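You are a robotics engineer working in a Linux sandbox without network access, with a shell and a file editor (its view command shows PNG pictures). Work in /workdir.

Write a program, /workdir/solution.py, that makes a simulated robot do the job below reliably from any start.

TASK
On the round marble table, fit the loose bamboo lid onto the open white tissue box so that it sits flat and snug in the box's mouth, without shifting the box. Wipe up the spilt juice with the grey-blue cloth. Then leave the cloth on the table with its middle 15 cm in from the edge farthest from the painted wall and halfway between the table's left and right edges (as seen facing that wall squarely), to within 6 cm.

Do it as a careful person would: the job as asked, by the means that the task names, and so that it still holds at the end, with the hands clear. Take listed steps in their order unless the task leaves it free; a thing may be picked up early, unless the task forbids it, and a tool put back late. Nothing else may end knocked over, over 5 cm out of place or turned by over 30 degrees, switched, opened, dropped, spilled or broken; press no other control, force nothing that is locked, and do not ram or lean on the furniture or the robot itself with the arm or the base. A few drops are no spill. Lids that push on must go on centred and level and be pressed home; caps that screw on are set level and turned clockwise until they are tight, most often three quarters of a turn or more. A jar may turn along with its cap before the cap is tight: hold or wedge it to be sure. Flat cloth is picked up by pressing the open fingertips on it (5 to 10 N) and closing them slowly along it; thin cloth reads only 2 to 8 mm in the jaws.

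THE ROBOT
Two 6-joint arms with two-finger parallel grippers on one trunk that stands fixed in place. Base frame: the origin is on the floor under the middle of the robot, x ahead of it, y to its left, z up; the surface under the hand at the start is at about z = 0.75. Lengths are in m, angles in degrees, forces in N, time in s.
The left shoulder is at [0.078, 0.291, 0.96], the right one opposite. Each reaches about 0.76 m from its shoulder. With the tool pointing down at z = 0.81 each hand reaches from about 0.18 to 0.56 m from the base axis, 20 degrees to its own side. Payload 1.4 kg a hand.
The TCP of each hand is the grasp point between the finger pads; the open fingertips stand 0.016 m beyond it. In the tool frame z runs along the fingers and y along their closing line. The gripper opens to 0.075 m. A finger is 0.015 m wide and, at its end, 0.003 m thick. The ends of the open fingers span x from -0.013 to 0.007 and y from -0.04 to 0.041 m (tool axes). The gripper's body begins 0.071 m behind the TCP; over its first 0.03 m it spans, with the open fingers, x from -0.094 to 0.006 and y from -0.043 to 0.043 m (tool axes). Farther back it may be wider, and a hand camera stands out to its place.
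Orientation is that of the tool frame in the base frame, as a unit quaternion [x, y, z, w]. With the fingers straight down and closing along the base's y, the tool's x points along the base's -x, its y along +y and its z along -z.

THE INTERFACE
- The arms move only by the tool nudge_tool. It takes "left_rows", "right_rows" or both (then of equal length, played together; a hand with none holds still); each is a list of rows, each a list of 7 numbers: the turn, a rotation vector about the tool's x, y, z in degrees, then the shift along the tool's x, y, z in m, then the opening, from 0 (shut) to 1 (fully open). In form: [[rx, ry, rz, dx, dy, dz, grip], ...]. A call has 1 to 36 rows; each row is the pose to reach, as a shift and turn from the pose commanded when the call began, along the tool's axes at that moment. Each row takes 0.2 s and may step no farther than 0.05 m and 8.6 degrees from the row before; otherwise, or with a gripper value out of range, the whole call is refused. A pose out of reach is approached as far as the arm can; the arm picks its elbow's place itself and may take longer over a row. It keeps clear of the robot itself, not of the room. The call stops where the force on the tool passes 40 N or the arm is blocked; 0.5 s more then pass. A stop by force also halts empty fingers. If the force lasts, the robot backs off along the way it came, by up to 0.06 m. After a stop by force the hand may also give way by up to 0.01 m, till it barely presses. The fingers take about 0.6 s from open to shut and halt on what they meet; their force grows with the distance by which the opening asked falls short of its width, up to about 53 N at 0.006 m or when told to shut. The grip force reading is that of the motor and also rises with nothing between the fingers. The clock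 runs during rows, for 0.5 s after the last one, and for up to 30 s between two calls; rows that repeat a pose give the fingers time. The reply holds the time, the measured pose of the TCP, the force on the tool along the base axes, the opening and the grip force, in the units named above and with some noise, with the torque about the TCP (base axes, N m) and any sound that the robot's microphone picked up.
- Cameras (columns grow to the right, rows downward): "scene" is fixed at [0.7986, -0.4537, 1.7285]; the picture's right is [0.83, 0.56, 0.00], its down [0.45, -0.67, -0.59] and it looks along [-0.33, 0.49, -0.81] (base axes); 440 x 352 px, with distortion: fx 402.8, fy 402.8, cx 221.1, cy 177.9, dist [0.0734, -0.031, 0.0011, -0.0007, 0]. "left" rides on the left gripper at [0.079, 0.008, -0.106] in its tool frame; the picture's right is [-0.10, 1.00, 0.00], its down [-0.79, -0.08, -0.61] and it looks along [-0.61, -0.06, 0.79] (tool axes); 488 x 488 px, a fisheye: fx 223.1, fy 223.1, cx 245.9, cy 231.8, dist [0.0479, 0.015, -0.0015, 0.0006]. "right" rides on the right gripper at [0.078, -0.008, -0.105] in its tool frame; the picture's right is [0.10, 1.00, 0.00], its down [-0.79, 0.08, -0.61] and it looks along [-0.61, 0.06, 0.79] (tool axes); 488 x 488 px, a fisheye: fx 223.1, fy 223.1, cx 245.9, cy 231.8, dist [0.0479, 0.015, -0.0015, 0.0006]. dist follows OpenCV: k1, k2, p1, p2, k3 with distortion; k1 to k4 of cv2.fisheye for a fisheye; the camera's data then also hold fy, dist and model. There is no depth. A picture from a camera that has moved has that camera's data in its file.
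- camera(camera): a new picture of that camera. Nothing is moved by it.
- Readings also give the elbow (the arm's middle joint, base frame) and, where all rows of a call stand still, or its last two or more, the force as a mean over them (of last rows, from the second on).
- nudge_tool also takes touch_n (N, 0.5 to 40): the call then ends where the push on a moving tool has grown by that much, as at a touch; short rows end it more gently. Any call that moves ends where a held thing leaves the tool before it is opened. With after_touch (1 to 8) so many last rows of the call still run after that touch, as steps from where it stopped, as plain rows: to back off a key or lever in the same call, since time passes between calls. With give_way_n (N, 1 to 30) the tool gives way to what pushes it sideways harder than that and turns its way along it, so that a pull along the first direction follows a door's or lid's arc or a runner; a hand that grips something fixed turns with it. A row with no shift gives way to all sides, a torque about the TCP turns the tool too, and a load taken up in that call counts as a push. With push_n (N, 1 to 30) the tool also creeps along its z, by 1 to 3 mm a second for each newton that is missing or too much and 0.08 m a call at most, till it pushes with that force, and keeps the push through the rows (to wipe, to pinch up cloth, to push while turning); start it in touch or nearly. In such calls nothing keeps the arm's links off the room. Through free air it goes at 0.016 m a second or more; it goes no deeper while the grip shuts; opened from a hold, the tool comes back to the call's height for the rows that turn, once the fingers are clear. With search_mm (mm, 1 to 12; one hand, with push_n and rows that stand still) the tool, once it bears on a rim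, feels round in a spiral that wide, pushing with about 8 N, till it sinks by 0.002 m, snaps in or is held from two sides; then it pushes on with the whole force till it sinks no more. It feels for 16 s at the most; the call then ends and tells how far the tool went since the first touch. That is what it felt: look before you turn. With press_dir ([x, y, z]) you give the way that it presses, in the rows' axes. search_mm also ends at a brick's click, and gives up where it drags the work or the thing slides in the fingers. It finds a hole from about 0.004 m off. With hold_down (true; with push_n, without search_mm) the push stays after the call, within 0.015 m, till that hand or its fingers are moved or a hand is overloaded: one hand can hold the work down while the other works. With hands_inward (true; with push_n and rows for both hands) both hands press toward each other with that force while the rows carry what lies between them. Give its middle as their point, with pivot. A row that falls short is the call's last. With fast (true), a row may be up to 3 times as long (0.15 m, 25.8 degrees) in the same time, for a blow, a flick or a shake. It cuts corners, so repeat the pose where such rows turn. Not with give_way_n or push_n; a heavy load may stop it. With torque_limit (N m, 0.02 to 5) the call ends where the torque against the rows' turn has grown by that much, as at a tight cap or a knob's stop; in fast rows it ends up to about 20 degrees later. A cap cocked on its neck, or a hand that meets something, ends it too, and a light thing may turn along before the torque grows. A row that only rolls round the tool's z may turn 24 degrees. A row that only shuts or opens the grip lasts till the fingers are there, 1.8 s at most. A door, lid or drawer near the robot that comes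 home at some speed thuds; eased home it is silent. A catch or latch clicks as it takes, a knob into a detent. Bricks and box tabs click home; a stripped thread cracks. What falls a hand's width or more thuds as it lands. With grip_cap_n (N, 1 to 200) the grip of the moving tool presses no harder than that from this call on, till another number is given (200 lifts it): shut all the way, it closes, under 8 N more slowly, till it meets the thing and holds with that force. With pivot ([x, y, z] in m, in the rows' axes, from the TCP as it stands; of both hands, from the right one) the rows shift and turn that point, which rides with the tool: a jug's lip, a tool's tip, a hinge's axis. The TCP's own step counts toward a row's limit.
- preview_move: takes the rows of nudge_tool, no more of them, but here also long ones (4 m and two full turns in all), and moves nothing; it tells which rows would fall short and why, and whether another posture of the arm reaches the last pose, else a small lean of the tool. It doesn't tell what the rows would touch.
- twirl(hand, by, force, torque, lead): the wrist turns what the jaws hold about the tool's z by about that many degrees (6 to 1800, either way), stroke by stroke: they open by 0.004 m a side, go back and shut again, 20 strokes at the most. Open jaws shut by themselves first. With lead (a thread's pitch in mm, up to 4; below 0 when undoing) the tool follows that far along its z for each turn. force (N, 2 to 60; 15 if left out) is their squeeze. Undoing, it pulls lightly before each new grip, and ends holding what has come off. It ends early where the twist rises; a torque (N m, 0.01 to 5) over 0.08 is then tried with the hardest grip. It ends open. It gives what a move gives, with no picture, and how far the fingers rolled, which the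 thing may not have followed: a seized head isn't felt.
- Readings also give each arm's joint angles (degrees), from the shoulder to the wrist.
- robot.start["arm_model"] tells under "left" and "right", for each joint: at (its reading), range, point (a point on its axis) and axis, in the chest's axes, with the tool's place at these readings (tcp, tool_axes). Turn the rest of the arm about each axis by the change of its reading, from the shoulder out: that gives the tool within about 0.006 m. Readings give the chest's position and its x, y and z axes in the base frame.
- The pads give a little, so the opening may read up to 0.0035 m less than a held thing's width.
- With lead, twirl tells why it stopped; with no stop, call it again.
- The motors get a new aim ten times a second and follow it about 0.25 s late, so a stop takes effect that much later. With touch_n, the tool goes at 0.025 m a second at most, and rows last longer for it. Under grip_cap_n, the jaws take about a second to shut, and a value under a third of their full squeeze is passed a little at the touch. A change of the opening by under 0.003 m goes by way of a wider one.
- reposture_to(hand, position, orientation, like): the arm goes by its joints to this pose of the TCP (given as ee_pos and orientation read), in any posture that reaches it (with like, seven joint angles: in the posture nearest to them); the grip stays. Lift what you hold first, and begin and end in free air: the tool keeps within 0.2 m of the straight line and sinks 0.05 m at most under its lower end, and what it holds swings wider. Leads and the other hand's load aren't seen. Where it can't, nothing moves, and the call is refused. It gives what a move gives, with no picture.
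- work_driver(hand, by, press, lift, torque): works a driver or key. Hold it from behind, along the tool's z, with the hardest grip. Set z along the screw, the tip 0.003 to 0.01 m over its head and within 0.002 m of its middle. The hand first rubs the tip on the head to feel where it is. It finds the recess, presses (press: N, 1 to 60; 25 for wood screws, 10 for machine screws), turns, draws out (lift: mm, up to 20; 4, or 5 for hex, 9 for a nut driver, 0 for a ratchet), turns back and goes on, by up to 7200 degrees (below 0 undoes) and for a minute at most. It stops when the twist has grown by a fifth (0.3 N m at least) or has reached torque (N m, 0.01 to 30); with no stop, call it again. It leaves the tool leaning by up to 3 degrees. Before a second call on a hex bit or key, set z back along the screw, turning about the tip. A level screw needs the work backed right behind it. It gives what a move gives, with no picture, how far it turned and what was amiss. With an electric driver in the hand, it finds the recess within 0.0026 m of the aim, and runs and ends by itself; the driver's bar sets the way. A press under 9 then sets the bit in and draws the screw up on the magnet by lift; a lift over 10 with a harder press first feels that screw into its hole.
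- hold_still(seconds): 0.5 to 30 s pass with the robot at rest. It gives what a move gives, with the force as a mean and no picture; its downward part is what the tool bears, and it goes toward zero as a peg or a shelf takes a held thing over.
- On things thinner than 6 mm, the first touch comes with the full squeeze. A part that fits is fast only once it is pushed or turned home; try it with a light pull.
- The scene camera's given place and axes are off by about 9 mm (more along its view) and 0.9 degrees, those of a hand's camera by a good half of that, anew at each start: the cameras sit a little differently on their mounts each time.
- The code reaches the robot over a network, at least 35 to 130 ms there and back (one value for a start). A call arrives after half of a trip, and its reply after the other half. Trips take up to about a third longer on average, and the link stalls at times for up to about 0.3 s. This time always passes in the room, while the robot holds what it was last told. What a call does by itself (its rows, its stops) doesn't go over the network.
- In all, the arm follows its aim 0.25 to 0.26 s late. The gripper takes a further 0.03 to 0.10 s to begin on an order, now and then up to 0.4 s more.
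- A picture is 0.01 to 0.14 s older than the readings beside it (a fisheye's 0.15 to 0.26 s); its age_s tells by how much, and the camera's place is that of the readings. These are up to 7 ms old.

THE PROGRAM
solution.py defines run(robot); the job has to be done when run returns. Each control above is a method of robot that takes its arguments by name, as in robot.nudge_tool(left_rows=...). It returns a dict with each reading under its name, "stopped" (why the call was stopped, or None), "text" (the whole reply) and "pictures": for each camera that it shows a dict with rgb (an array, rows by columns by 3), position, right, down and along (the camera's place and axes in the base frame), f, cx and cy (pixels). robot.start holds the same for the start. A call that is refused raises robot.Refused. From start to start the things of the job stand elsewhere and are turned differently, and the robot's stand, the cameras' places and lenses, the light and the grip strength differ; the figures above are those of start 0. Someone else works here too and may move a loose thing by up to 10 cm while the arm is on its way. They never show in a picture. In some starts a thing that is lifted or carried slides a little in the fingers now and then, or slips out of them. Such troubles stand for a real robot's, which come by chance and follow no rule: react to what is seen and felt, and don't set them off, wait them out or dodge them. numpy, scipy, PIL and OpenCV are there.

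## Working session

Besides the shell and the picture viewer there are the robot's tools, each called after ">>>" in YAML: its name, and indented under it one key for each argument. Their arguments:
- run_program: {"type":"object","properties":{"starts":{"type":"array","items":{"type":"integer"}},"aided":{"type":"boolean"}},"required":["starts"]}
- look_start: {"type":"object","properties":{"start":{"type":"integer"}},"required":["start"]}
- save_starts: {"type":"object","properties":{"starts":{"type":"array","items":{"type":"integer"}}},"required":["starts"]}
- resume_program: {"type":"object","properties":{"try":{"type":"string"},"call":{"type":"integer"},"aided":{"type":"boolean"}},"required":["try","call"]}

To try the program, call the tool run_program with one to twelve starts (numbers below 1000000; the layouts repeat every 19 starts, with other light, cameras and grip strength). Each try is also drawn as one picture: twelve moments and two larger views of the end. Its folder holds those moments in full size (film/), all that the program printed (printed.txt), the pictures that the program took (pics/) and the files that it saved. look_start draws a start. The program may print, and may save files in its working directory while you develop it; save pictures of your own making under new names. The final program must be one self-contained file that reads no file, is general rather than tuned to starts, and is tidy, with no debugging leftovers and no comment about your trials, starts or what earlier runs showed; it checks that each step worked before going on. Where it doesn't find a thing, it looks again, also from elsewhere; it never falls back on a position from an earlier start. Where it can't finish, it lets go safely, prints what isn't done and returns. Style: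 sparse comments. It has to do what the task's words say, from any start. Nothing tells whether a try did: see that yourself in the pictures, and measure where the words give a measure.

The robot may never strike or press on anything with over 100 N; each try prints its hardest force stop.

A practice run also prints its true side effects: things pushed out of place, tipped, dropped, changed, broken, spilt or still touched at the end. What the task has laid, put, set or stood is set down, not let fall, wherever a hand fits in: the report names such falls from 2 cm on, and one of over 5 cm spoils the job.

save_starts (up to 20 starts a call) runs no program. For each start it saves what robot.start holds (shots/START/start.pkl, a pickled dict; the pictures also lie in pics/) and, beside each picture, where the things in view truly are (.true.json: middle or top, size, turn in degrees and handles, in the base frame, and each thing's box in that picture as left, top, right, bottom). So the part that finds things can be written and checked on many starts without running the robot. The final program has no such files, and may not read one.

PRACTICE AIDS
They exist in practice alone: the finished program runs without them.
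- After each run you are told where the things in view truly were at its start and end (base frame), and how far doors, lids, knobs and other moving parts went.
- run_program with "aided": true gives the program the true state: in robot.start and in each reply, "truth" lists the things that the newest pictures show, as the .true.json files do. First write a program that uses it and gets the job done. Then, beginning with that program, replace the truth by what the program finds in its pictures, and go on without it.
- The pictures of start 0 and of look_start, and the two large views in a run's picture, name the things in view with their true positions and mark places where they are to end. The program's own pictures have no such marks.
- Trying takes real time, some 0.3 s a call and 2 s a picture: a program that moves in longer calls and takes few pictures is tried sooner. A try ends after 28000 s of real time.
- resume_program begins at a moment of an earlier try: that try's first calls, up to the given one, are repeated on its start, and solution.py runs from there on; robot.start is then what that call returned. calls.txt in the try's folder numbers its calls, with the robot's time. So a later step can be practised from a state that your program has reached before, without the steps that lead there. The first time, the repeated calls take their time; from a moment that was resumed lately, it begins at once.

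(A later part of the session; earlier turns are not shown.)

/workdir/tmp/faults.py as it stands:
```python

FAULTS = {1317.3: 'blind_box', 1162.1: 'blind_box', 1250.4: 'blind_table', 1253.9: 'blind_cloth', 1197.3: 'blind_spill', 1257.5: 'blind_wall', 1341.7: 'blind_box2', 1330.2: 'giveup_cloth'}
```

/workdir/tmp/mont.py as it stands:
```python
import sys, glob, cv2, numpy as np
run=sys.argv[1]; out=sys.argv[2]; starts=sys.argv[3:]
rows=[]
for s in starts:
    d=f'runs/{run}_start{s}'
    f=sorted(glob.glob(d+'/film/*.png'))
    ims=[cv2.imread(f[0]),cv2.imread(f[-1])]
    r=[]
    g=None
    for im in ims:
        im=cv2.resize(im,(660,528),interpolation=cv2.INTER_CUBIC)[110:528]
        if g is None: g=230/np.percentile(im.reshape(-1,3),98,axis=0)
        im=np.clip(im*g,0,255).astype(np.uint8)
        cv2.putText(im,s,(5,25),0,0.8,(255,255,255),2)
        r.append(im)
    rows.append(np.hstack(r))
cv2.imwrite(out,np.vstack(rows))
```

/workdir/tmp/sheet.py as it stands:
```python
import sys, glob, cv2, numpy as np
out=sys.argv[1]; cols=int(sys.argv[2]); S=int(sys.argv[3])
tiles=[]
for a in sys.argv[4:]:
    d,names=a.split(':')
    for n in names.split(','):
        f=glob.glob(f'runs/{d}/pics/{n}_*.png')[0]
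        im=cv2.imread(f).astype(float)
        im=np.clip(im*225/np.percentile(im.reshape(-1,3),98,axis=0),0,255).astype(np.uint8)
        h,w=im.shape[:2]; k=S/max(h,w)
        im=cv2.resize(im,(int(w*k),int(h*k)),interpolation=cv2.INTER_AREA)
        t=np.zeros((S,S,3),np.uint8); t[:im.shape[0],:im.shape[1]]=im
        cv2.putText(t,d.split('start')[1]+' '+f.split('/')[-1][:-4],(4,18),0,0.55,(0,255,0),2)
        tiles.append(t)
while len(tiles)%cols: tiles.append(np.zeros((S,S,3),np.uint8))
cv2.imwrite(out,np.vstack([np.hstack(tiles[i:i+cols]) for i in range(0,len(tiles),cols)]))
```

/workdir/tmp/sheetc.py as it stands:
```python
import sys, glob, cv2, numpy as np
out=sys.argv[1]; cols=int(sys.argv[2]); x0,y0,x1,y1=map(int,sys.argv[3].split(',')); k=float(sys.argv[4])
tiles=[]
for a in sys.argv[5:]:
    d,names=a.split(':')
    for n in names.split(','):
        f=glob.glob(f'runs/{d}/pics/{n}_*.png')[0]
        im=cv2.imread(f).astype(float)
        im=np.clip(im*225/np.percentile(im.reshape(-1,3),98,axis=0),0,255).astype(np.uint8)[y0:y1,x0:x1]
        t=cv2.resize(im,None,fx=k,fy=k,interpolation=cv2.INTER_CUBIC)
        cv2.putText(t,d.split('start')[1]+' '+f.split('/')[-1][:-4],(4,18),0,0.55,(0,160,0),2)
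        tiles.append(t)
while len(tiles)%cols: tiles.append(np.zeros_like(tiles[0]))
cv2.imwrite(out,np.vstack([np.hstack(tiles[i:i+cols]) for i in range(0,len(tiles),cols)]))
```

View /workdir/tmp/m027a.png

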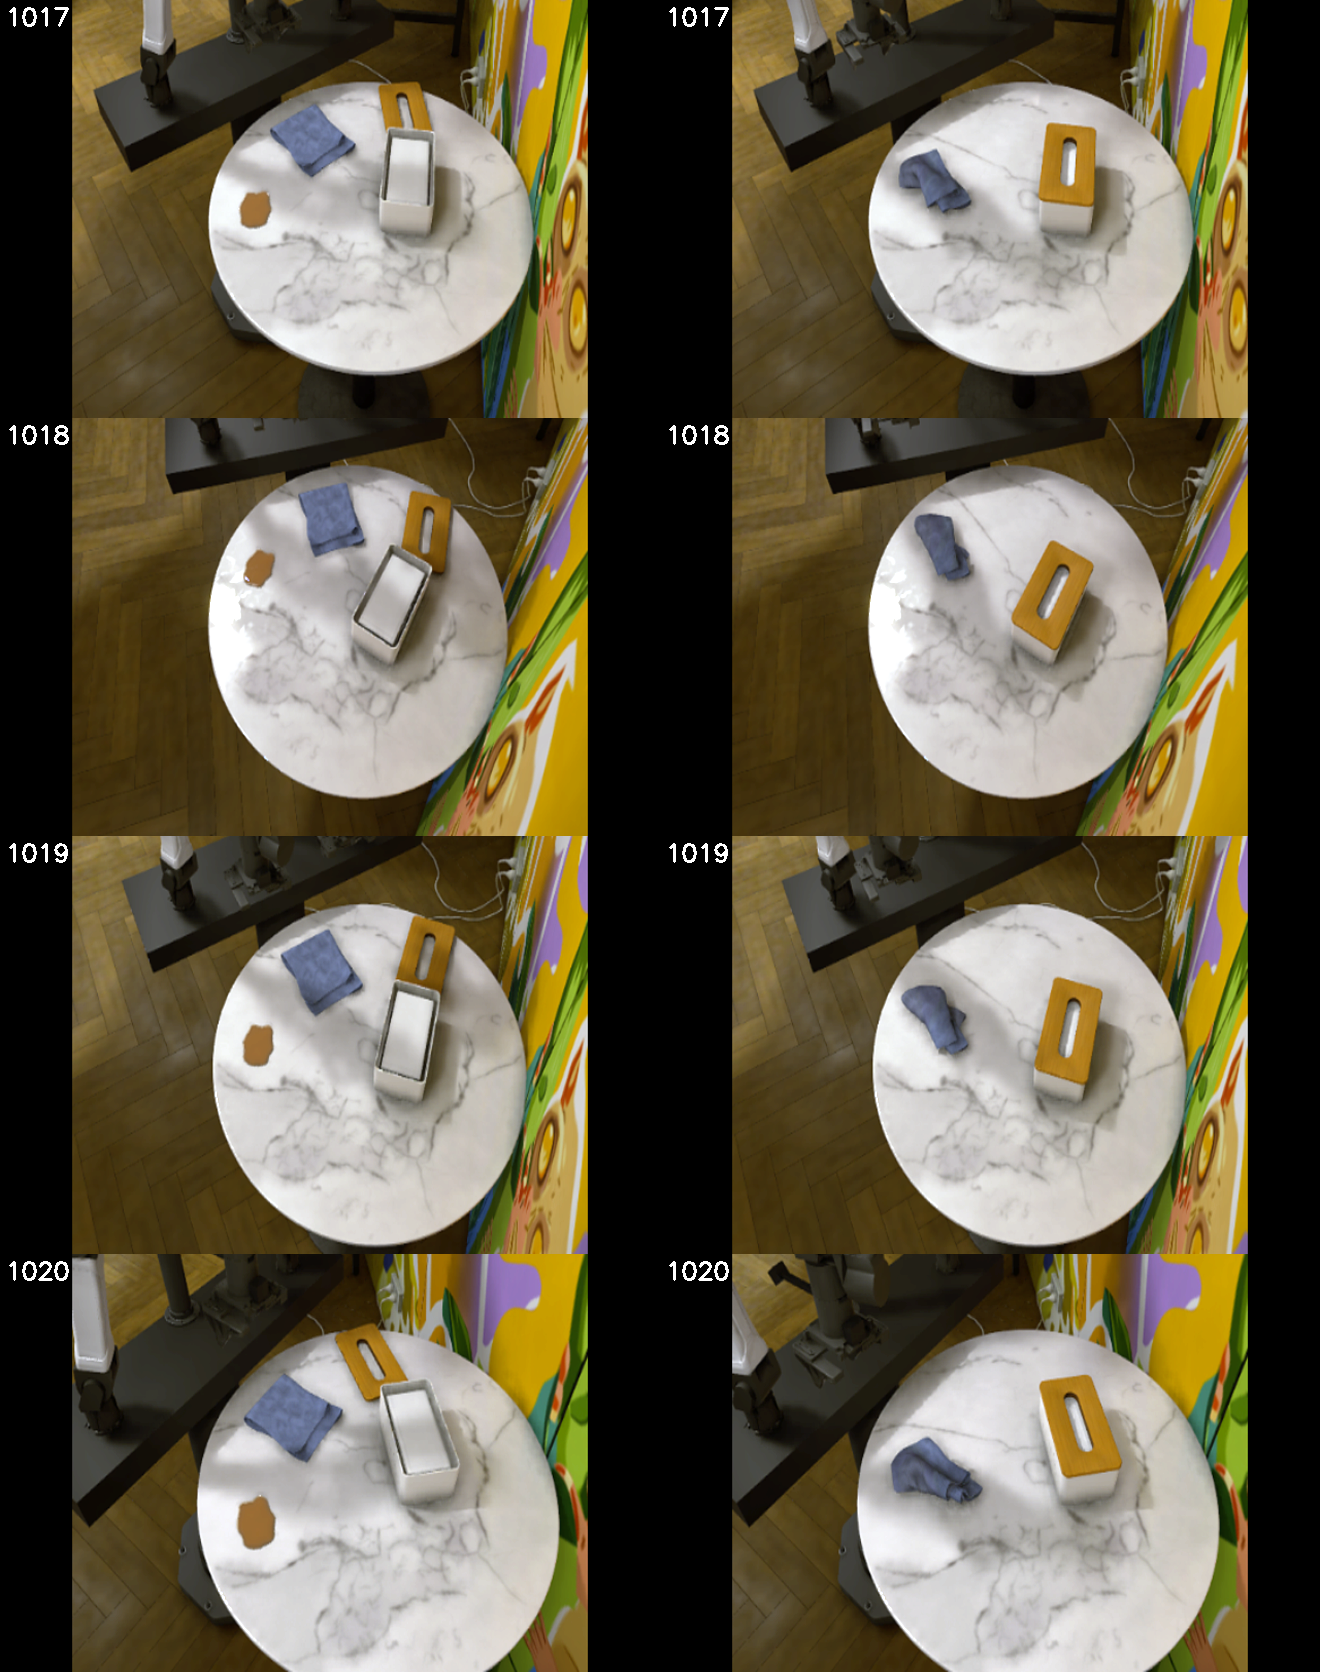

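View /workdir/tmp/m027b.png

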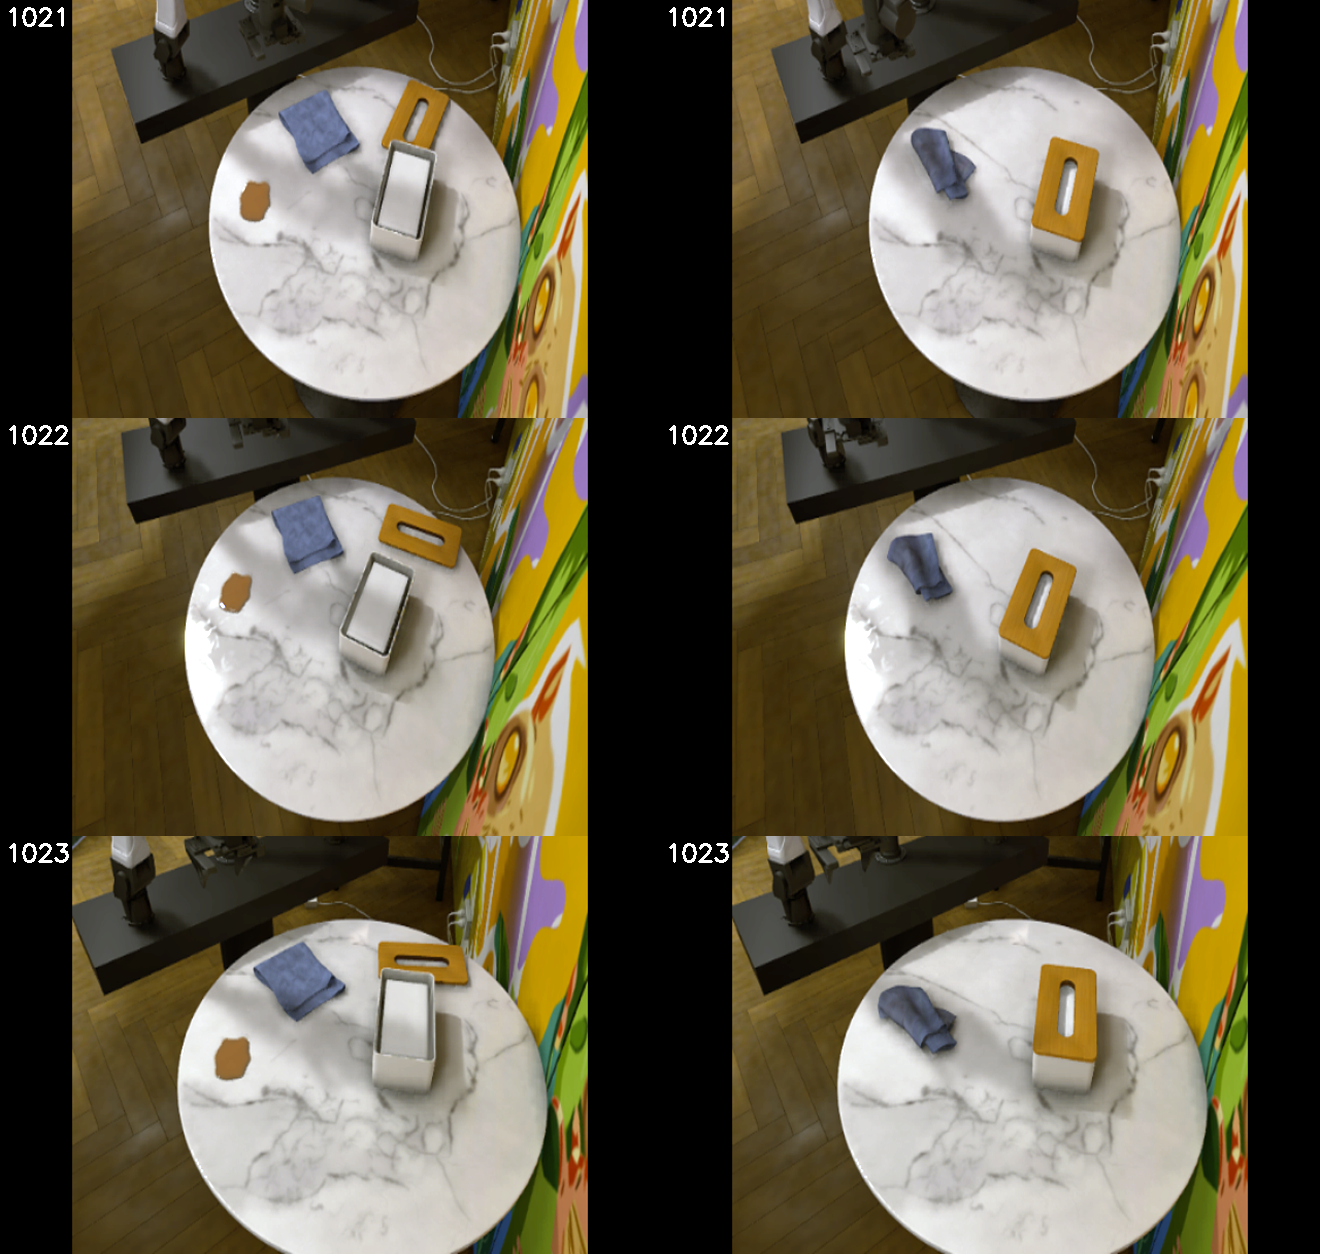

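View /workdir/tmp/m027c.png

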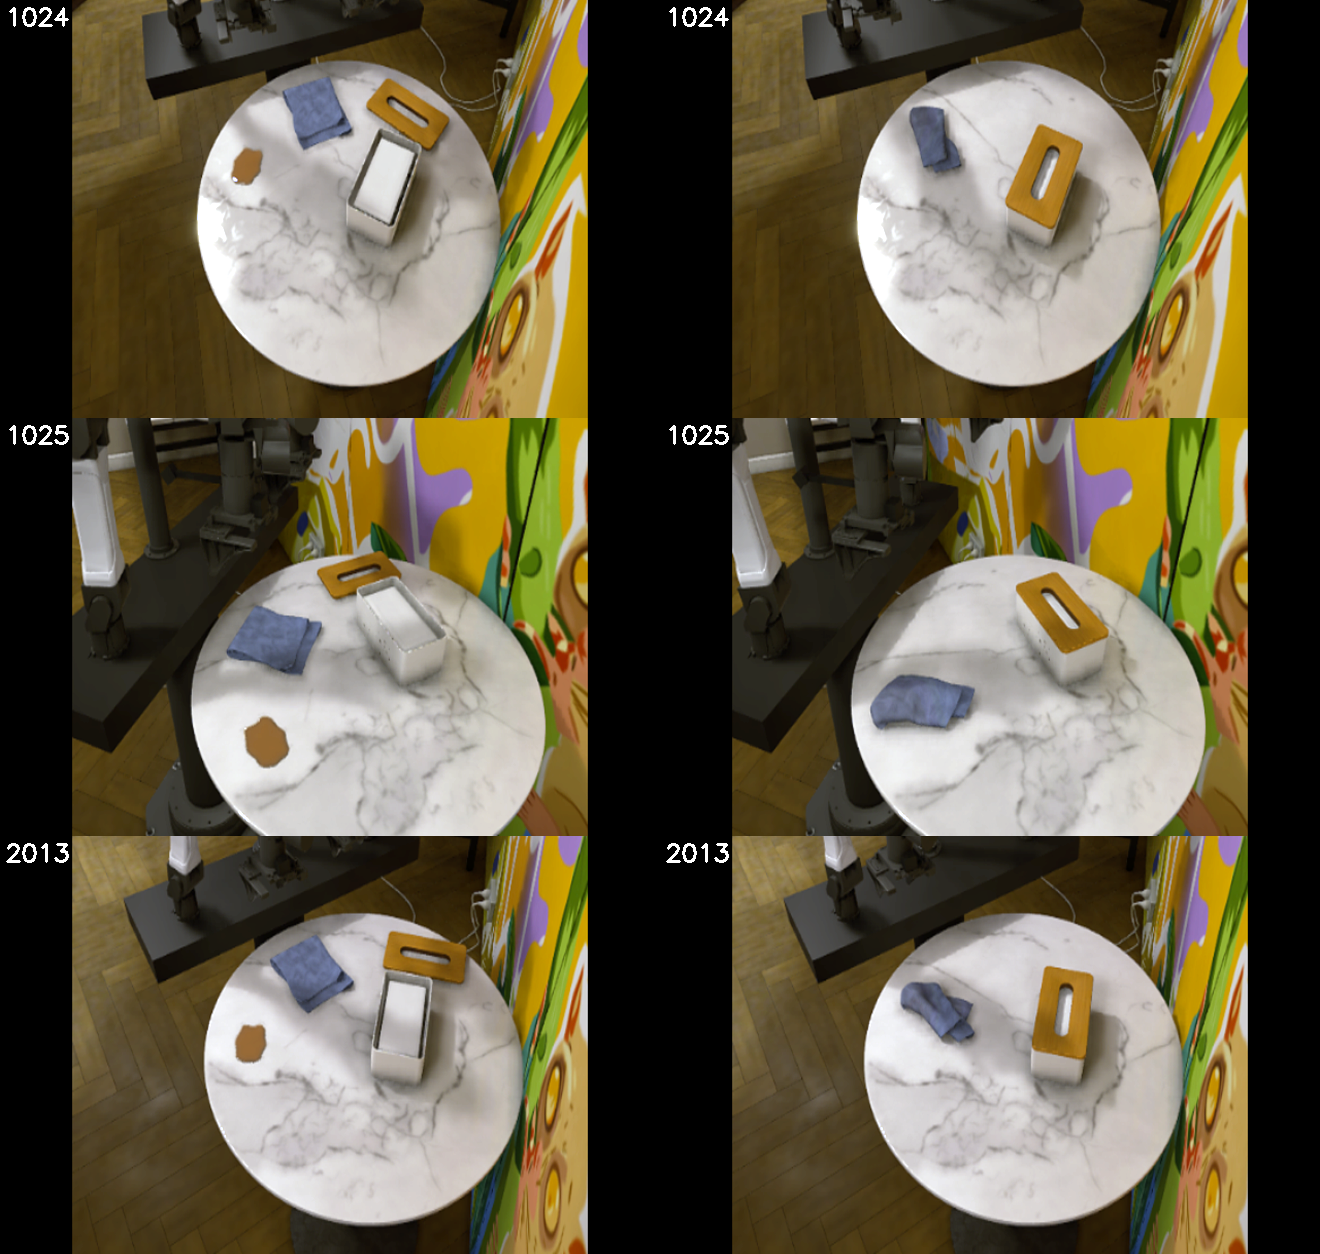

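```bash
cd /workdir; python tmp/sheet.py tmp/s1.png 6 270 027_start1018:016,019,022,025 027_start1019:015,018,020 027_start1020:017,020,022 027_start1021:015,017,021,023 027_start1022:014,017,019 027_start1023:015,017,020 026_start1011:016,019,021; python tmp/sheetc.py tmp/s2.png 4 190,10,450,230 1.5 027_start1022:044,051,054,058,062,068,071,075,078,082,087; cat tmp/mkf.py; cat tmp/mk.sh; ls src tmp/*.py; cat src/fault*.py 2>/dev/null | head -120
```

```text
import sys,pickle,numpy as np,os
F={}
for a in sys.argv[1:]:
    n,k=a.split(':'); s=pickle.load(open(f'shots/{n}/start.pkl','rb'))
    F[round(float(np.sum(s['left_joint angles'])+3*np.sum(s['right_joint angles'])),1)]=k
print(sorted(F.items()))
open('tmp/faults.py','w').write(f'\nFAULTS = {F}\n'); os.system('tmp/mk.sh src/dbg.py src/fault.py tmp/faults.py')
#!/bin/bash
cd /workdir; cat src/base.py src/cam.py src/track.py src/find.py src/arm.py src/job.py "$@" > solution.py; python -c "import ast;ast.parse(open('solution.py').read())"
tmp/a.py
tmp/b.py
tmp/c.py
tmp/d.py
tmp/e.py
tmp/f.py
tmp/faults.py
tmp/final_a.py
tmp/g.py
tmp/grid.py
tmp/h.py
tmp/h2.py
tmp/h3.py
tmp/h4.py
tmp/h5.py
tmp/i.py
tmp/job_v1.py
tmp/k.py
tmp/lib.py
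tmp/mkf.py
tmp/mont.py
tmp/sheet.py
tmp/sheetc.py
tmp/solution_018.py
tmp/summ.py
tmp/tr.py
tmp/util.py
tmp/z.py

src:
arm.py
base.py
cam.py
dbg.py
exp1.py
exp2.py
exp3.py
exp4.py
exp5.py
exp6.py
exp7.py
exp8.py
exph.py
fault.py
find.py
job.py
track.py

FAULT = [None]
def _drop(arm):
    print('    FAULT drop')
    arm.move(grip=0.9, rest=3); arm.move(grip=0, rest=4)
def _once(kind):
    if FAULT[0] == kind:
        FAULT[0] = None
        return True
_bring = LidJob.bring_over
def bring_over(self, held):
    goal = shifted(self.work.box, UP * 0.07) @ np.linalg.inv(held)
    for kind, part in (('over', 1.0), ('late', 0.75), ('mid', 0.55), ('early', 0.35)):
        if _once(kind):
            path = between(self.arm.aim, goal, 0.005)
            self.arm.travel(path[int(part * (len(path) - 1))]); _drop(self.arm)
            return None
    r = _bring(self, held)
    if _once('giveup_lid'): raise GiveUp('of a test')
    return r
LidJob.bring_over = bring_over
_line = LidJob.line_up
def line_up(self, *a):
    if self.watch.rim_felt and _once('relift'): _drop(self.arm)
    return _line(self, *a)
LidJob.line_up = line_up
_pick = LidJob.pick
def pick(self, lid):
    for kind, a, b in (('push', [-0.16, 0, 0], [-0.065, 0, 0]), ('push2', [0.02, 0.11, 0], [0.02, 0.025, 0])):
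        if _once(kind):
            arm, box = self.arm, self.work.box
            R = tool_axes(0, 0.3)
            arm.travel(box @ pose(np.array(a) + UP * 0.07, R), grip=0)
            arm.move(box @ pose(np.array(a) - UP * 0.025, R), step=0.015)
            arm.move(box @ pose(np.array(b) - UP * 0.025, R), step=0.008)
            arm.move(box @ pose(np.array(a) - UP * 0.025, R), box @ pose(np.array(a) + UP * 0.07, R), step=0.015)
            print('    FAULT pushed')
    return _pick(self, lid)
LidJob.pick = pick
_slide = ClothJob.slide
def slide(self, *spots, **k):
    if len(spots) > 3 and _once('cloth'):
        _slide(self, *spots[:2], **k); self.arm.move(grip=0.9, rest=3); self.arm.move(shifted(self.arm.aim, UP * 0.07)); self.arm.move(grip=0, rest=4)
        print('    FAULT cloth'); return False
    if len(spots) > 3 and _once('giveup_cloth'): raise GiveUp('of a test')
    return _slide(self, *spots, **k)
ClothJob.slide = slide
_search = Workplace.search
def search(self, what, find, arms):
    if FAULT[0] == 'blind_' + what.split()[-1] + ('2' if 'closed' in what else ''):
        def blind(view):
            r = find(view) if view.fisheye else None
            print('    FAULT blind', what, view.fisheye, fmt(r)); return r
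        return _search(self, what, blind, arms)
    return _search(self, what, find, arms)
Workplace.search = search
_run2 = run
def run(robot):
    key = round(float(np.sum(robot.start['left_joint angles']) + 3 * np.sum(robot.start['right_joint angles'])), 1)
    FAULT[0] = FAULTS[min(FAULTS, key=lambda k: abs(k - key))]
    print('    FAULT planned', FAULT[0])
    _run2(robot)
```

View /workdir/tmp/s1.png

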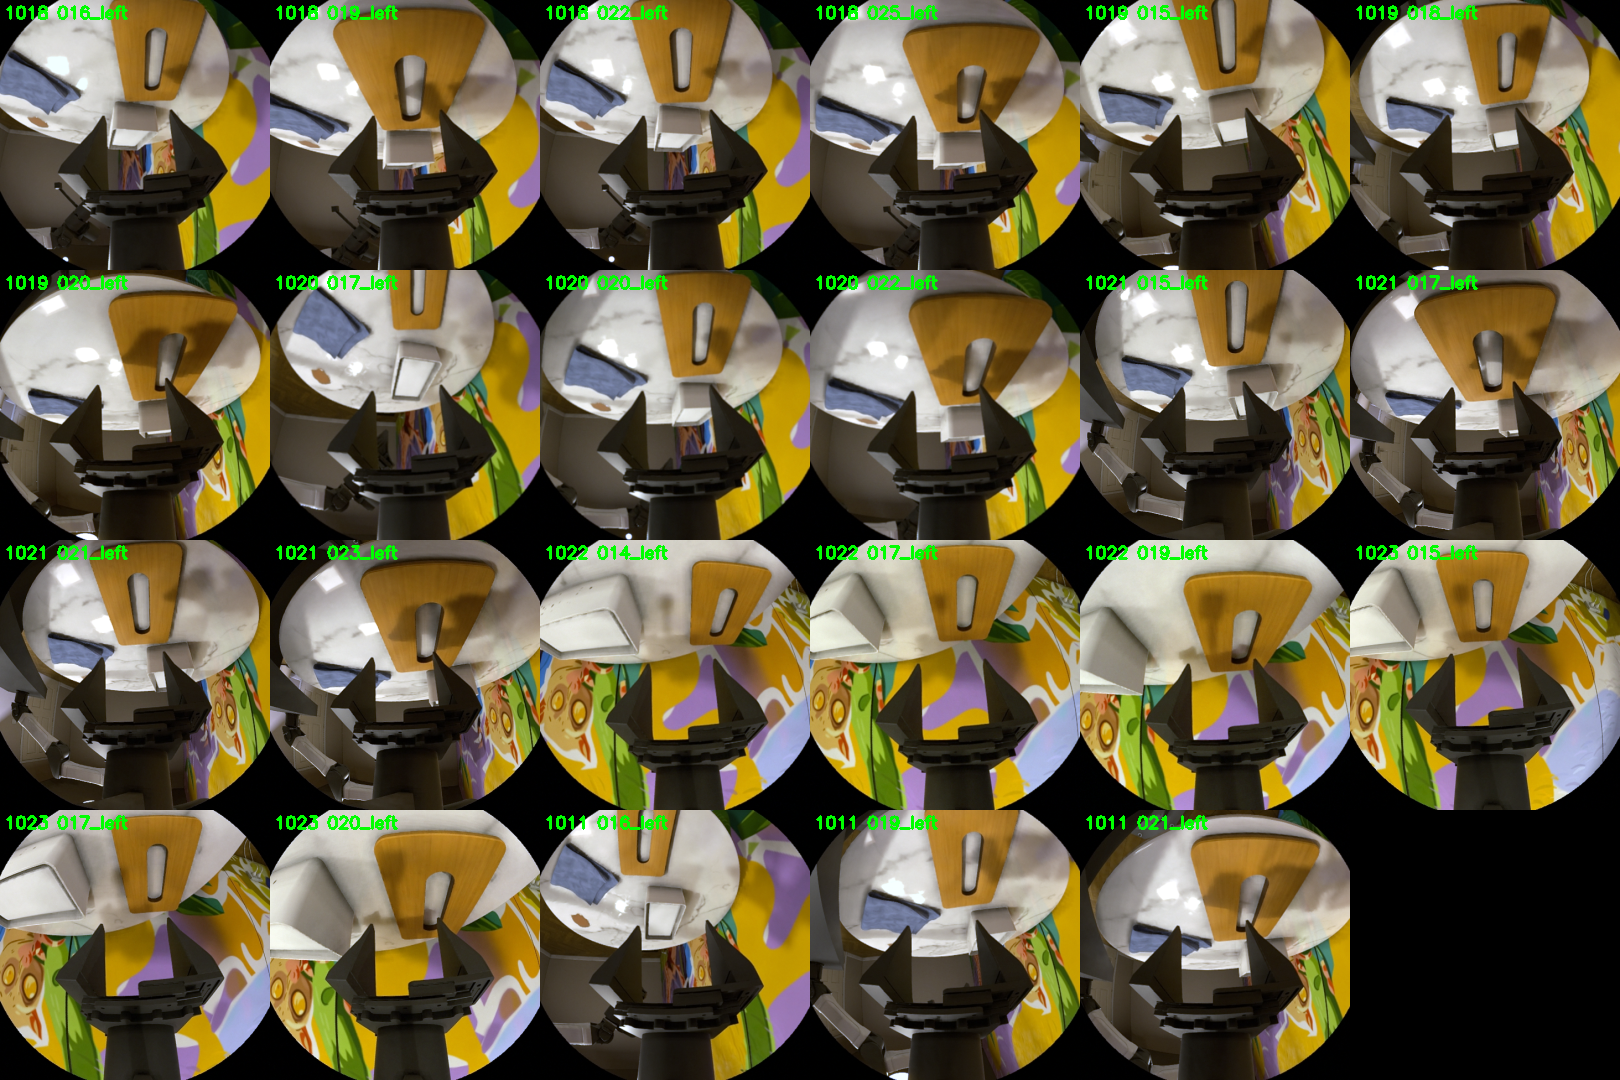

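View /workdir/tmp/s2.png

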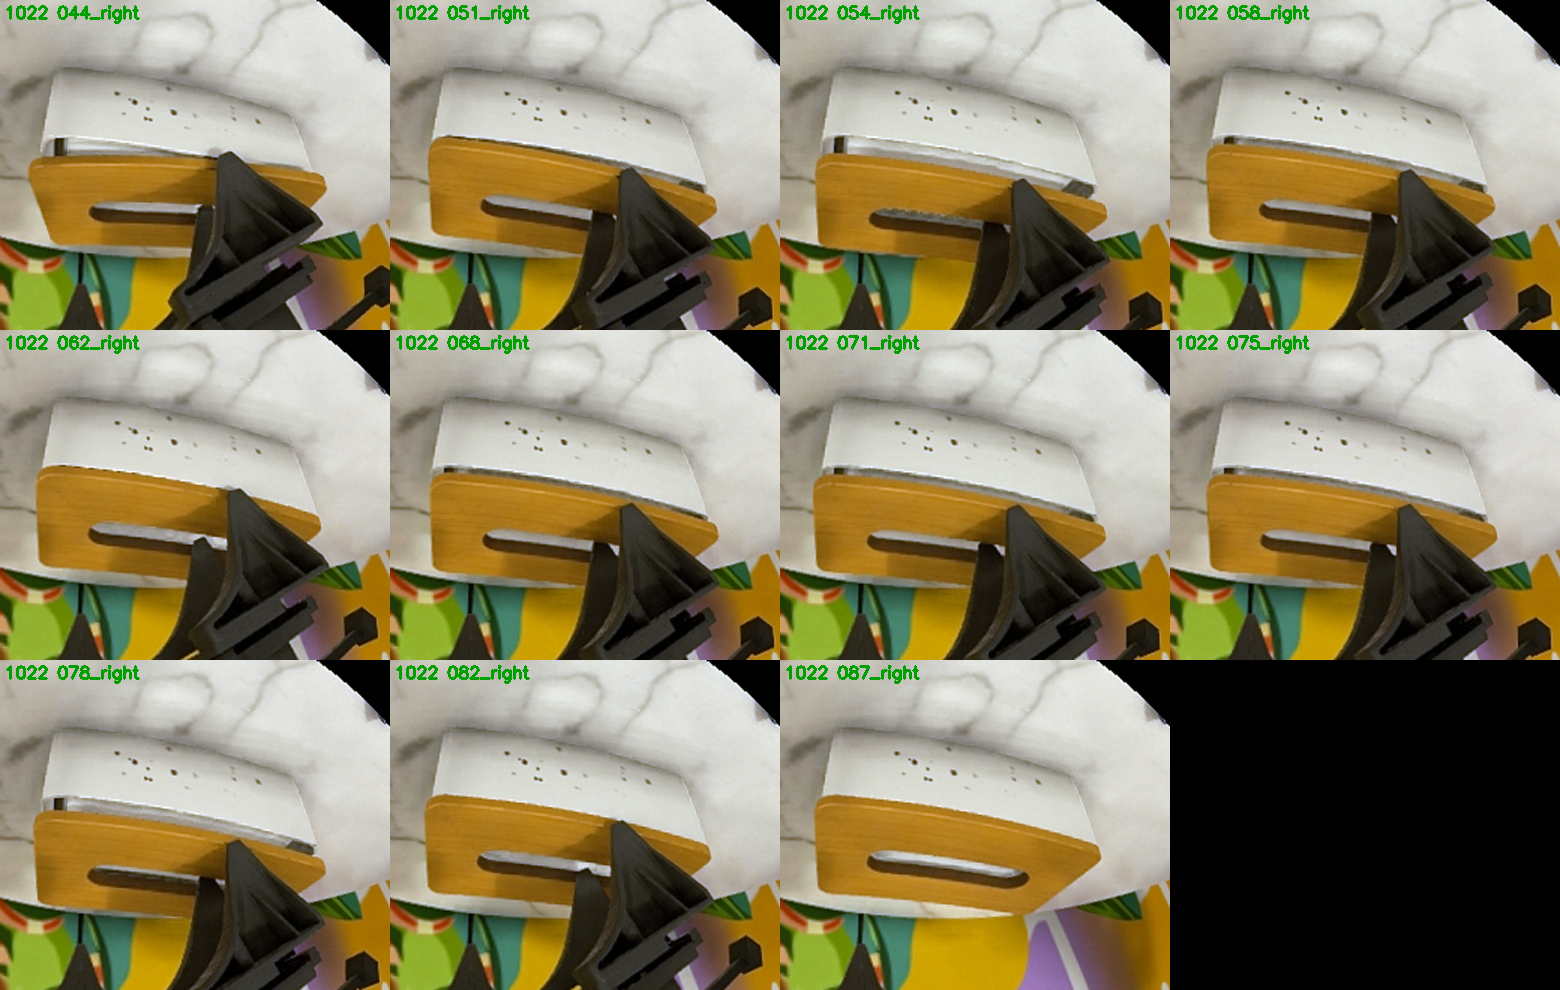

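```bash
cd /workdir; ls shots | tr '\n' ' '; grep -h "FAULT planned" runs/025_*/printed.txt runs/025_*/log.txt 2>/dev/null; python tmp/mkf.py 3:blind_table 5:blind_spill 7:blind_lid 8:blind_cloth 9:blind_box; cat src/dbg.py | head -40
```

```text
0 1 10 11 12 13 14 15 16 17 18 2 3 300 301 302 303 304 305 306 307 308 309 310 311 312 313 314 315 316 317 318 319 320 321 322 323 324 325 326 327 328 329 330 331 332 333 334 335 336 337 338 339 340 341 342 343 344 345 346 347 348 349 350 351 352 353 354 355 356 357 358 359 4 5 6 7 8 9     FAULT planned blind_box2
    FAULT planned giveup_cloth
    FAULT planned blind_box
    FAULT planned blind_table
    FAULT planned blind_box
    FAULT planned blind_cloth
    FAULT planned blind_spill
    FAULT planned blind_wall
[(1197.3, 'blind_cloth'), (1250.4, 'blind_spill'), (1253.9, 'blind_lid'), (1257.5, 'blind_box'), (1317.3, 'blind_table')]


import builtins
_LOG = open('log.txt', 'w')
def print(*a):
    builtins.print(*a, file=_LOG, flush=True)
    if a and str(a[0]).startswith(('Done', 'Stopped')): builtins.print(*a)
np.set_printoptions(precision=4, suppress=True, linewidth=200)
SHOW = ['bamboo lid', 'tissue box']
def desc(T):
    return '%s yaw %.2f tilt %s' % ((T[:3, 3] * 1000).round(1), np.degrees(heading(T)), np.degrees(T[:2, 2]).round(2))
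def fmt(x):
    if isinstance(x, np.ndarray):
        return desc(x) if x.shape == (4, 4) else str(x.round(4)) if x.size < 7 else 'n=%d %s' % (len(x), x.mean(0).round(3))
    if isinstance(x, (tuple, list)): return '(' + ', '.join(fmt(y) for y in x) + ')'
    if isinstance(x, float): return '%.3f' % x
    if isinstance(x, View): return 'view'
    return str(x)
def _log(owner, name):
    f = getattr(owner, name) if owner else globals()[name]
    def g(*a, **k):
        r = f(*a, **k)
        if owner is Watch and name == 'lid' and r is not None: print('    REL', desc(np.linalg.inv(a[0].work.box) @ r))
        elif owner is Watch and name == 'is_seated' and a[1] is not None: print('    SEATED', r, ((lid_corners(a[1])[:, 2] - RIM_Z) * 1000).round(1), desc(np.linalg.inv(a[0].work.box) @ a[1]))
        elif owner is Watch and name == 'feel_rim': print('    FELT', a[0].rim_felt, 'lid', desc(a[1]), 'box', desc(np.linalg.inv(r) @ a[0].work.box))
        else: print('   ', name, fmt(r))
        return r
    setattr(owner, name, g) if owner else globals().__setitem__(name, g)
for _n in 'find_box find_lid follow_lid find_table find_cloth find_wall'.split(): _log(None, _n)
for _c, _ns in ((Watch, 'viewpoint lid box_stayed feel_rim is_seated'), (LidJob, 'spot plan_grip pick straddle seat'), (ClothJob, 'take juice_left')):
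    for _n in _ns.split(): _log(_c, _n)
class Spy:
    def __init__(self, robot): self.r, self.n = robot, 0
    def __getattr__(self, name):
        f = getattr(self.r, name)
        if name not in ('nudge_tool', 'camera', 'reposture_to', 'hold_still'): return f
        def g(**k):
            r = f(**k); self.n += 1
            if name == 'camera':
                print('#%d look' % self.n, k['camera'], *['%s %s y%s t%s %s' % (t['name'][:5], t['centre'], t.get('yaw'), t.get('tilt'), t.get('foot_top_z', t.get('top_z'))) for t in r.get('truth', []) if t['name'] in SHOW])
```

>>> run_program:
  starts: [3,5,7,8,9]
  aided: true

```text
start 3: the program ran to its end; ended at 182 s after 114 calls; force stops 0; side effects: none; picture: runs/028_start3/film.png
truly, at the start (base frame, m): bamboo lid middle [0.409, 0.209, 0.756], turned 35.0 degrees; mouth top [0.595, 0.043, 0.827], turned -45.0 degrees; microfibre cloth middle [0.303, -0.054, 0.757], its own corners [[0.385, -0.127, 0.772], [0.407, -0.122, 0.753], [0.406, -0.123, 0.757], [0.381, -0.126, 0.757]], 26% lying open; round marble table top [0.533, -0.033, 0.75], turned -45.0 degrees; tissue middle [0.592, 0.04, 0.818], its own corners [[0.497, 0.076, 0.818], [0.629, -0.055, 0.818], [0.629, -0.055, 0.819], [0.497, 0.076, 0.819]], 55% lying open; tissue stack middle [0.595, 0.043, 0.786], turned -45.0 degrees; tissue box middle [0.595, 0.043, 0.791], turned -45.0 degrees
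truly, at the end (base frame, m): bamboo lid middle [0.594, 0.043, 0.834], turned -45.0 degrees; mouth top [0.595, 0.043, 0.827], turned -45.0 degrees; microfibre cloth middle [0.365, -0.199, 0.767], its own corners [[0.425, -0.17, 0.751], [0.443, -0.149, 0.751], [0.443, -0.158, 0.751], [0.421, -0.17, 0.753]], 17% lying open; round marble table top [0.533, -0.033, 0.75], turned -45.0 degrees
Done: the lid is seated, the juice is gone and the cloth lies 1.7 cm from its place.

start 5: the program ran to its end; ended at 259 s after 169 calls; force stops 0; side effects: none; picture: runs/028_start5/film.png
truly, at the start (base frame, m): bamboo lid middle [0.464, 0.3, 0.756], turned 44.0 degrees; mouth top [0.63, 0.078, 0.827], turned -45.0 degrees; microfibre cloth middle [0.338, -0.019, 0.757], its own corners [[0.42, -0.092, 0.772], [0.443, -0.087, 0.753], [0.441, -0.088, 0.757], [0.416, -0.091, 0.757]], 26% lying open; round marble table top [0.568, 0.003, 0.75], turned -45.0 degrees
truly, at the end (base frame, m): bamboo lid middle [0.631, 0.078, 0.834], turned -45.0 degrees; mouth top [0.63, 0.078, 0.827], turned -45.0 degrees; microfibre cloth middle [0.378, -0.181, 0.769], its own corners [[0.431, -0.147, 0.765], [0.438, -0.121, 0.751], [0.439, -0.128, 0.751], [0.418, -0.141, 0.759]], 16% lying open; round marble table top [0.568, 0.003, 0.75], turned -45.0 degrees
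Done: the lid is seated, the juice is gone and the cloth lies 1.5 cm from its place.

start 7: the program ran to its end; ended at 169 s after 105 calls; force stops 0; side effects: none; picture: runs/028_start7/film.png
truly, at the start (base frame, m): bamboo lid middle [0.479, 0.31, 0.756], turned 42.0 degrees; mouth top [0.595, 0.113, 0.827], turned -45.0 degrees; microfibre cloth middle [0.303, 0.016, 0.757], its own corners [[0.385, -0.057, 0.772], [0.407, -0.052, 0.753], [0.406, -0.053, 0.757], [0.381, -0.056, 0.757]], 26% lying open; round marble table top [0.533, 0.038, 0.75], turned -45.0 degrees; tissue middle [0.592, 0.111, 0.818], its own corners [[0.497, 0.146, 0.818], [0.629, 0.016, 0.818], [0.629, 0.016, 0.819], [0.497, 0.146, 0.819]], 55% lying open
truly, at the end (base frame, m): bamboo lid middle [0.593, 0.114, 0.834], turned -45.0 degrees; mouth top [0.595, 0.113, 0.827], turned -45.0 degrees; microfibre cloth middle [0.371, -0.13, 0.766], its own corners [[0.429, -0.096, 0.751], [0.442, -0.078, 0.753], [0.441, -0.084, 0.751], [0.417, -0.098, 0.753]], 17% lying open; round marble table top [0.533, 0.038, 0.75], turned -45.0 degrees
Done: the lid is seated, the juice is gone and the cloth lies 1.4 cm from its place.

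start 8: the program ran to its end; ended at 179 s after 109 calls; force stops 0; side effects: none; picture: runs/028_start8/film.png
truly, at the start (base frame, m): bamboo lid middle [0.435, 0.236, 0.756], turned -49.0 degrees; mouth top [0.63, 0.078, 0.827], turned -45.0 degrees; microfibre cloth middle [0.338, -0.019, 0.757], its own corners [[0.42, -0.092, 0.772], [0.443, -0.087, 0.753], [0.441, -0.088, 0.757], [0.416, -0.091, 0.757]], 26% lying open; round marble table top [0.568, 0.003, 0.75], turned -45.0 degrees; tissue middle [0.628, 0.076, 0.818], its own corners [[0.532, 0.111, 0.818], [0.665, -0.019, 0.818], [0.665, -0.019, 0.819], [0.532, 0.111, 0.819]], 55% lying open
truly, at the end (base frame, m): bamboo lid middle [0.629, 0.078, 0.834], turned -45.0 degrees; mouth top [0.63, 0.078, 0.827], turned -45.0 degrees; microfibre cloth middle [0.393, -0.158, 0.766], its own corners [[0.446, -0.129, 0.751], [0.472, -0.107, 0.751], [0.467, -0.116, 0.751], [0.449, -0.133, 0.753]], 17% lying open; round marble table top [0.568, 0.003, 0.75], turned -45.0 degrees; tissue middle [0.628, 0.076, 0.818], its own corners [[0.532, 0.111, 0.818], [0.665, -0.019, 0.818], [0.665, -0.019, 0.819], [0.532, 0.111, 0.819]], 55% lying open; tissue box middle [0.63, 0.078, 0.791], turned -45.0 degrees
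Done: the lid is seated, the juice is gone and the cloth lies 1.6 cm from its place.

start 9: the program ran to its end; ended at 199 s after 106 calls; force stops 0; side effects: none; picture: runs/028_start9/film.png
truly, at the start (base frame, m): bamboo lid middle [0.436, 0.321, 0.756], turned 122.0 degrees; mouth top [0.63, 0.148, 0.827], turned -45.0 degrees; microfibre cloth middle [0.338, 0.052, 0.757], its own corners [[0.42, -0.021, 0.772], [0.443, -0.016, 0.753], [0.441, -0.018, 0.757], [0.416, -0.021, 0.757]], 26% lying open; round marble table top [0.568, 0.073, 0.75], turned -45.0 degrees
truly, at the end (base frame, m): bamboo lid middle [0.629, 0.149, 0.834], turned 135.0 degrees; mouth top [0.63, 0.148, 0.827], turned -45.0 degrees; microfibre cloth middle [0.39, -0.088, 0.765], its own corners [[0.456, -0.062, 0.751], [0.475, -0.044, 0.752], [0.474, -0.051, 0.751], [0.451, -0.062, 0.753]], 17% lying open; round marble table top [0.568, 0.073, 0.75], turned -45.0 degrees
Done: the lid is seated, the juice is gone and the cloth lies 1.7 cm from its place.
```

```bash
cd /workdir; tmp/mk.sh; for f in tmp/final_a.py runs/026_start1007/solution.py runs/027_start2013/solution.py; do cmp solution.py $f && echo "same as $f"; done; wc -l solution.py; grep -nE "FAULT|truth|open\(|pickle|imwrite|imread|log\.txt" solution.py; for s in 3 5 7 8 9; do echo == $s; grep -h "FAULT" runs/028_start$s/log.txt | cut -c1-130; done; grep -nE "juice_left|take |seat |pick |SEATED" runs/028_start5/log.txt | cut -c1-140; python tmp/mont.py 028 tmp/m028a.png 3 5 7; python tmp/mont.py 028 tmp/m028b.png 8 9
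```

```text
same as tmp/final_a.py
same as runs/026_start1007/solution.py
same as runs/027_start2013/solution.py
1251 solution.py
== 3
    FAULT planned blind_table
    FAULT blind the table False None
    FAULT blind the table False None
    FAULT blind the table True ([ 0.5055 -0.0383  0.75  ], 0.391)
    FAULT blind the table False None
    FAULT blind the table False None
    FAULT blind the table True ([ 0.5391 -0.0356  0.75  ], 0.400)
== 5
    FAULT planned blind_spill
    FAULT blind the spill False None
    FAULT blind the spill False None
    FAULT blind the spill True n=779 [ 0.425 -0.261  0.75 ]
== 7
    FAULT planned blind_lid
    FAULT blind the lid False None
    FAULT blind the lid False None
    FAULT blind the lid True [468.7 303.6 763. ] yaw 43.50 tilt [0. 0.]
== 8
    FAULT planned blind_cloth
    FAULT blind the cloth False None
    FAULT blind the cloth False None
    FAULT blind the cloth True [ 0.3449 -0.0425  0.768 ]
    FAULT blind the cloth False None
    FAULT blind the cloth False None
    FAULT blind the cloth True [ 0.404  -0.1704  0.768 ]
== 9
    FAULT planned blind_box
    FAULT blind the box False None
    FAULT blind the box False None
    FAULT blind the box True None
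    FAULT blind the box True [602.1 188.4 802.9] yaw -39.62 tilt [-1.25  1.57]
42:    pick [-28.6  42.9  17.7] yaw -179.72 tilt [-28.78   0.14]
63:    SEATED False [11.3 11.6 12.5 12.8] [ 0.1  1.3 12. ] yaw 9.77 tilt [-0.27 -0.2 ]
69:    seat False
76:    SEATED False [13.2 13.2 12.9 12.9] [-0.7 -0.1 13.1] yaw 10.43 tilt [0.07 0.04]
122:    pick [-32.3  41.5  15.1] yaw 179.76 tilt [-28.72  -0.54]
153:    SEATED True [9.9 9.8 8.7 8.6] [1.7 0.9 9.3] yaw 0.07 tilt [0.3  0.05]
154:    seat True
160:    SEATED True [9.7 9.5 8.8 8.6] [1.7 0.9 9.2] yaw 0.01 tilt [0.23 0.1 ]
200:    take None
211:    juice_left []
221:    juice_left []
250:    take None
```

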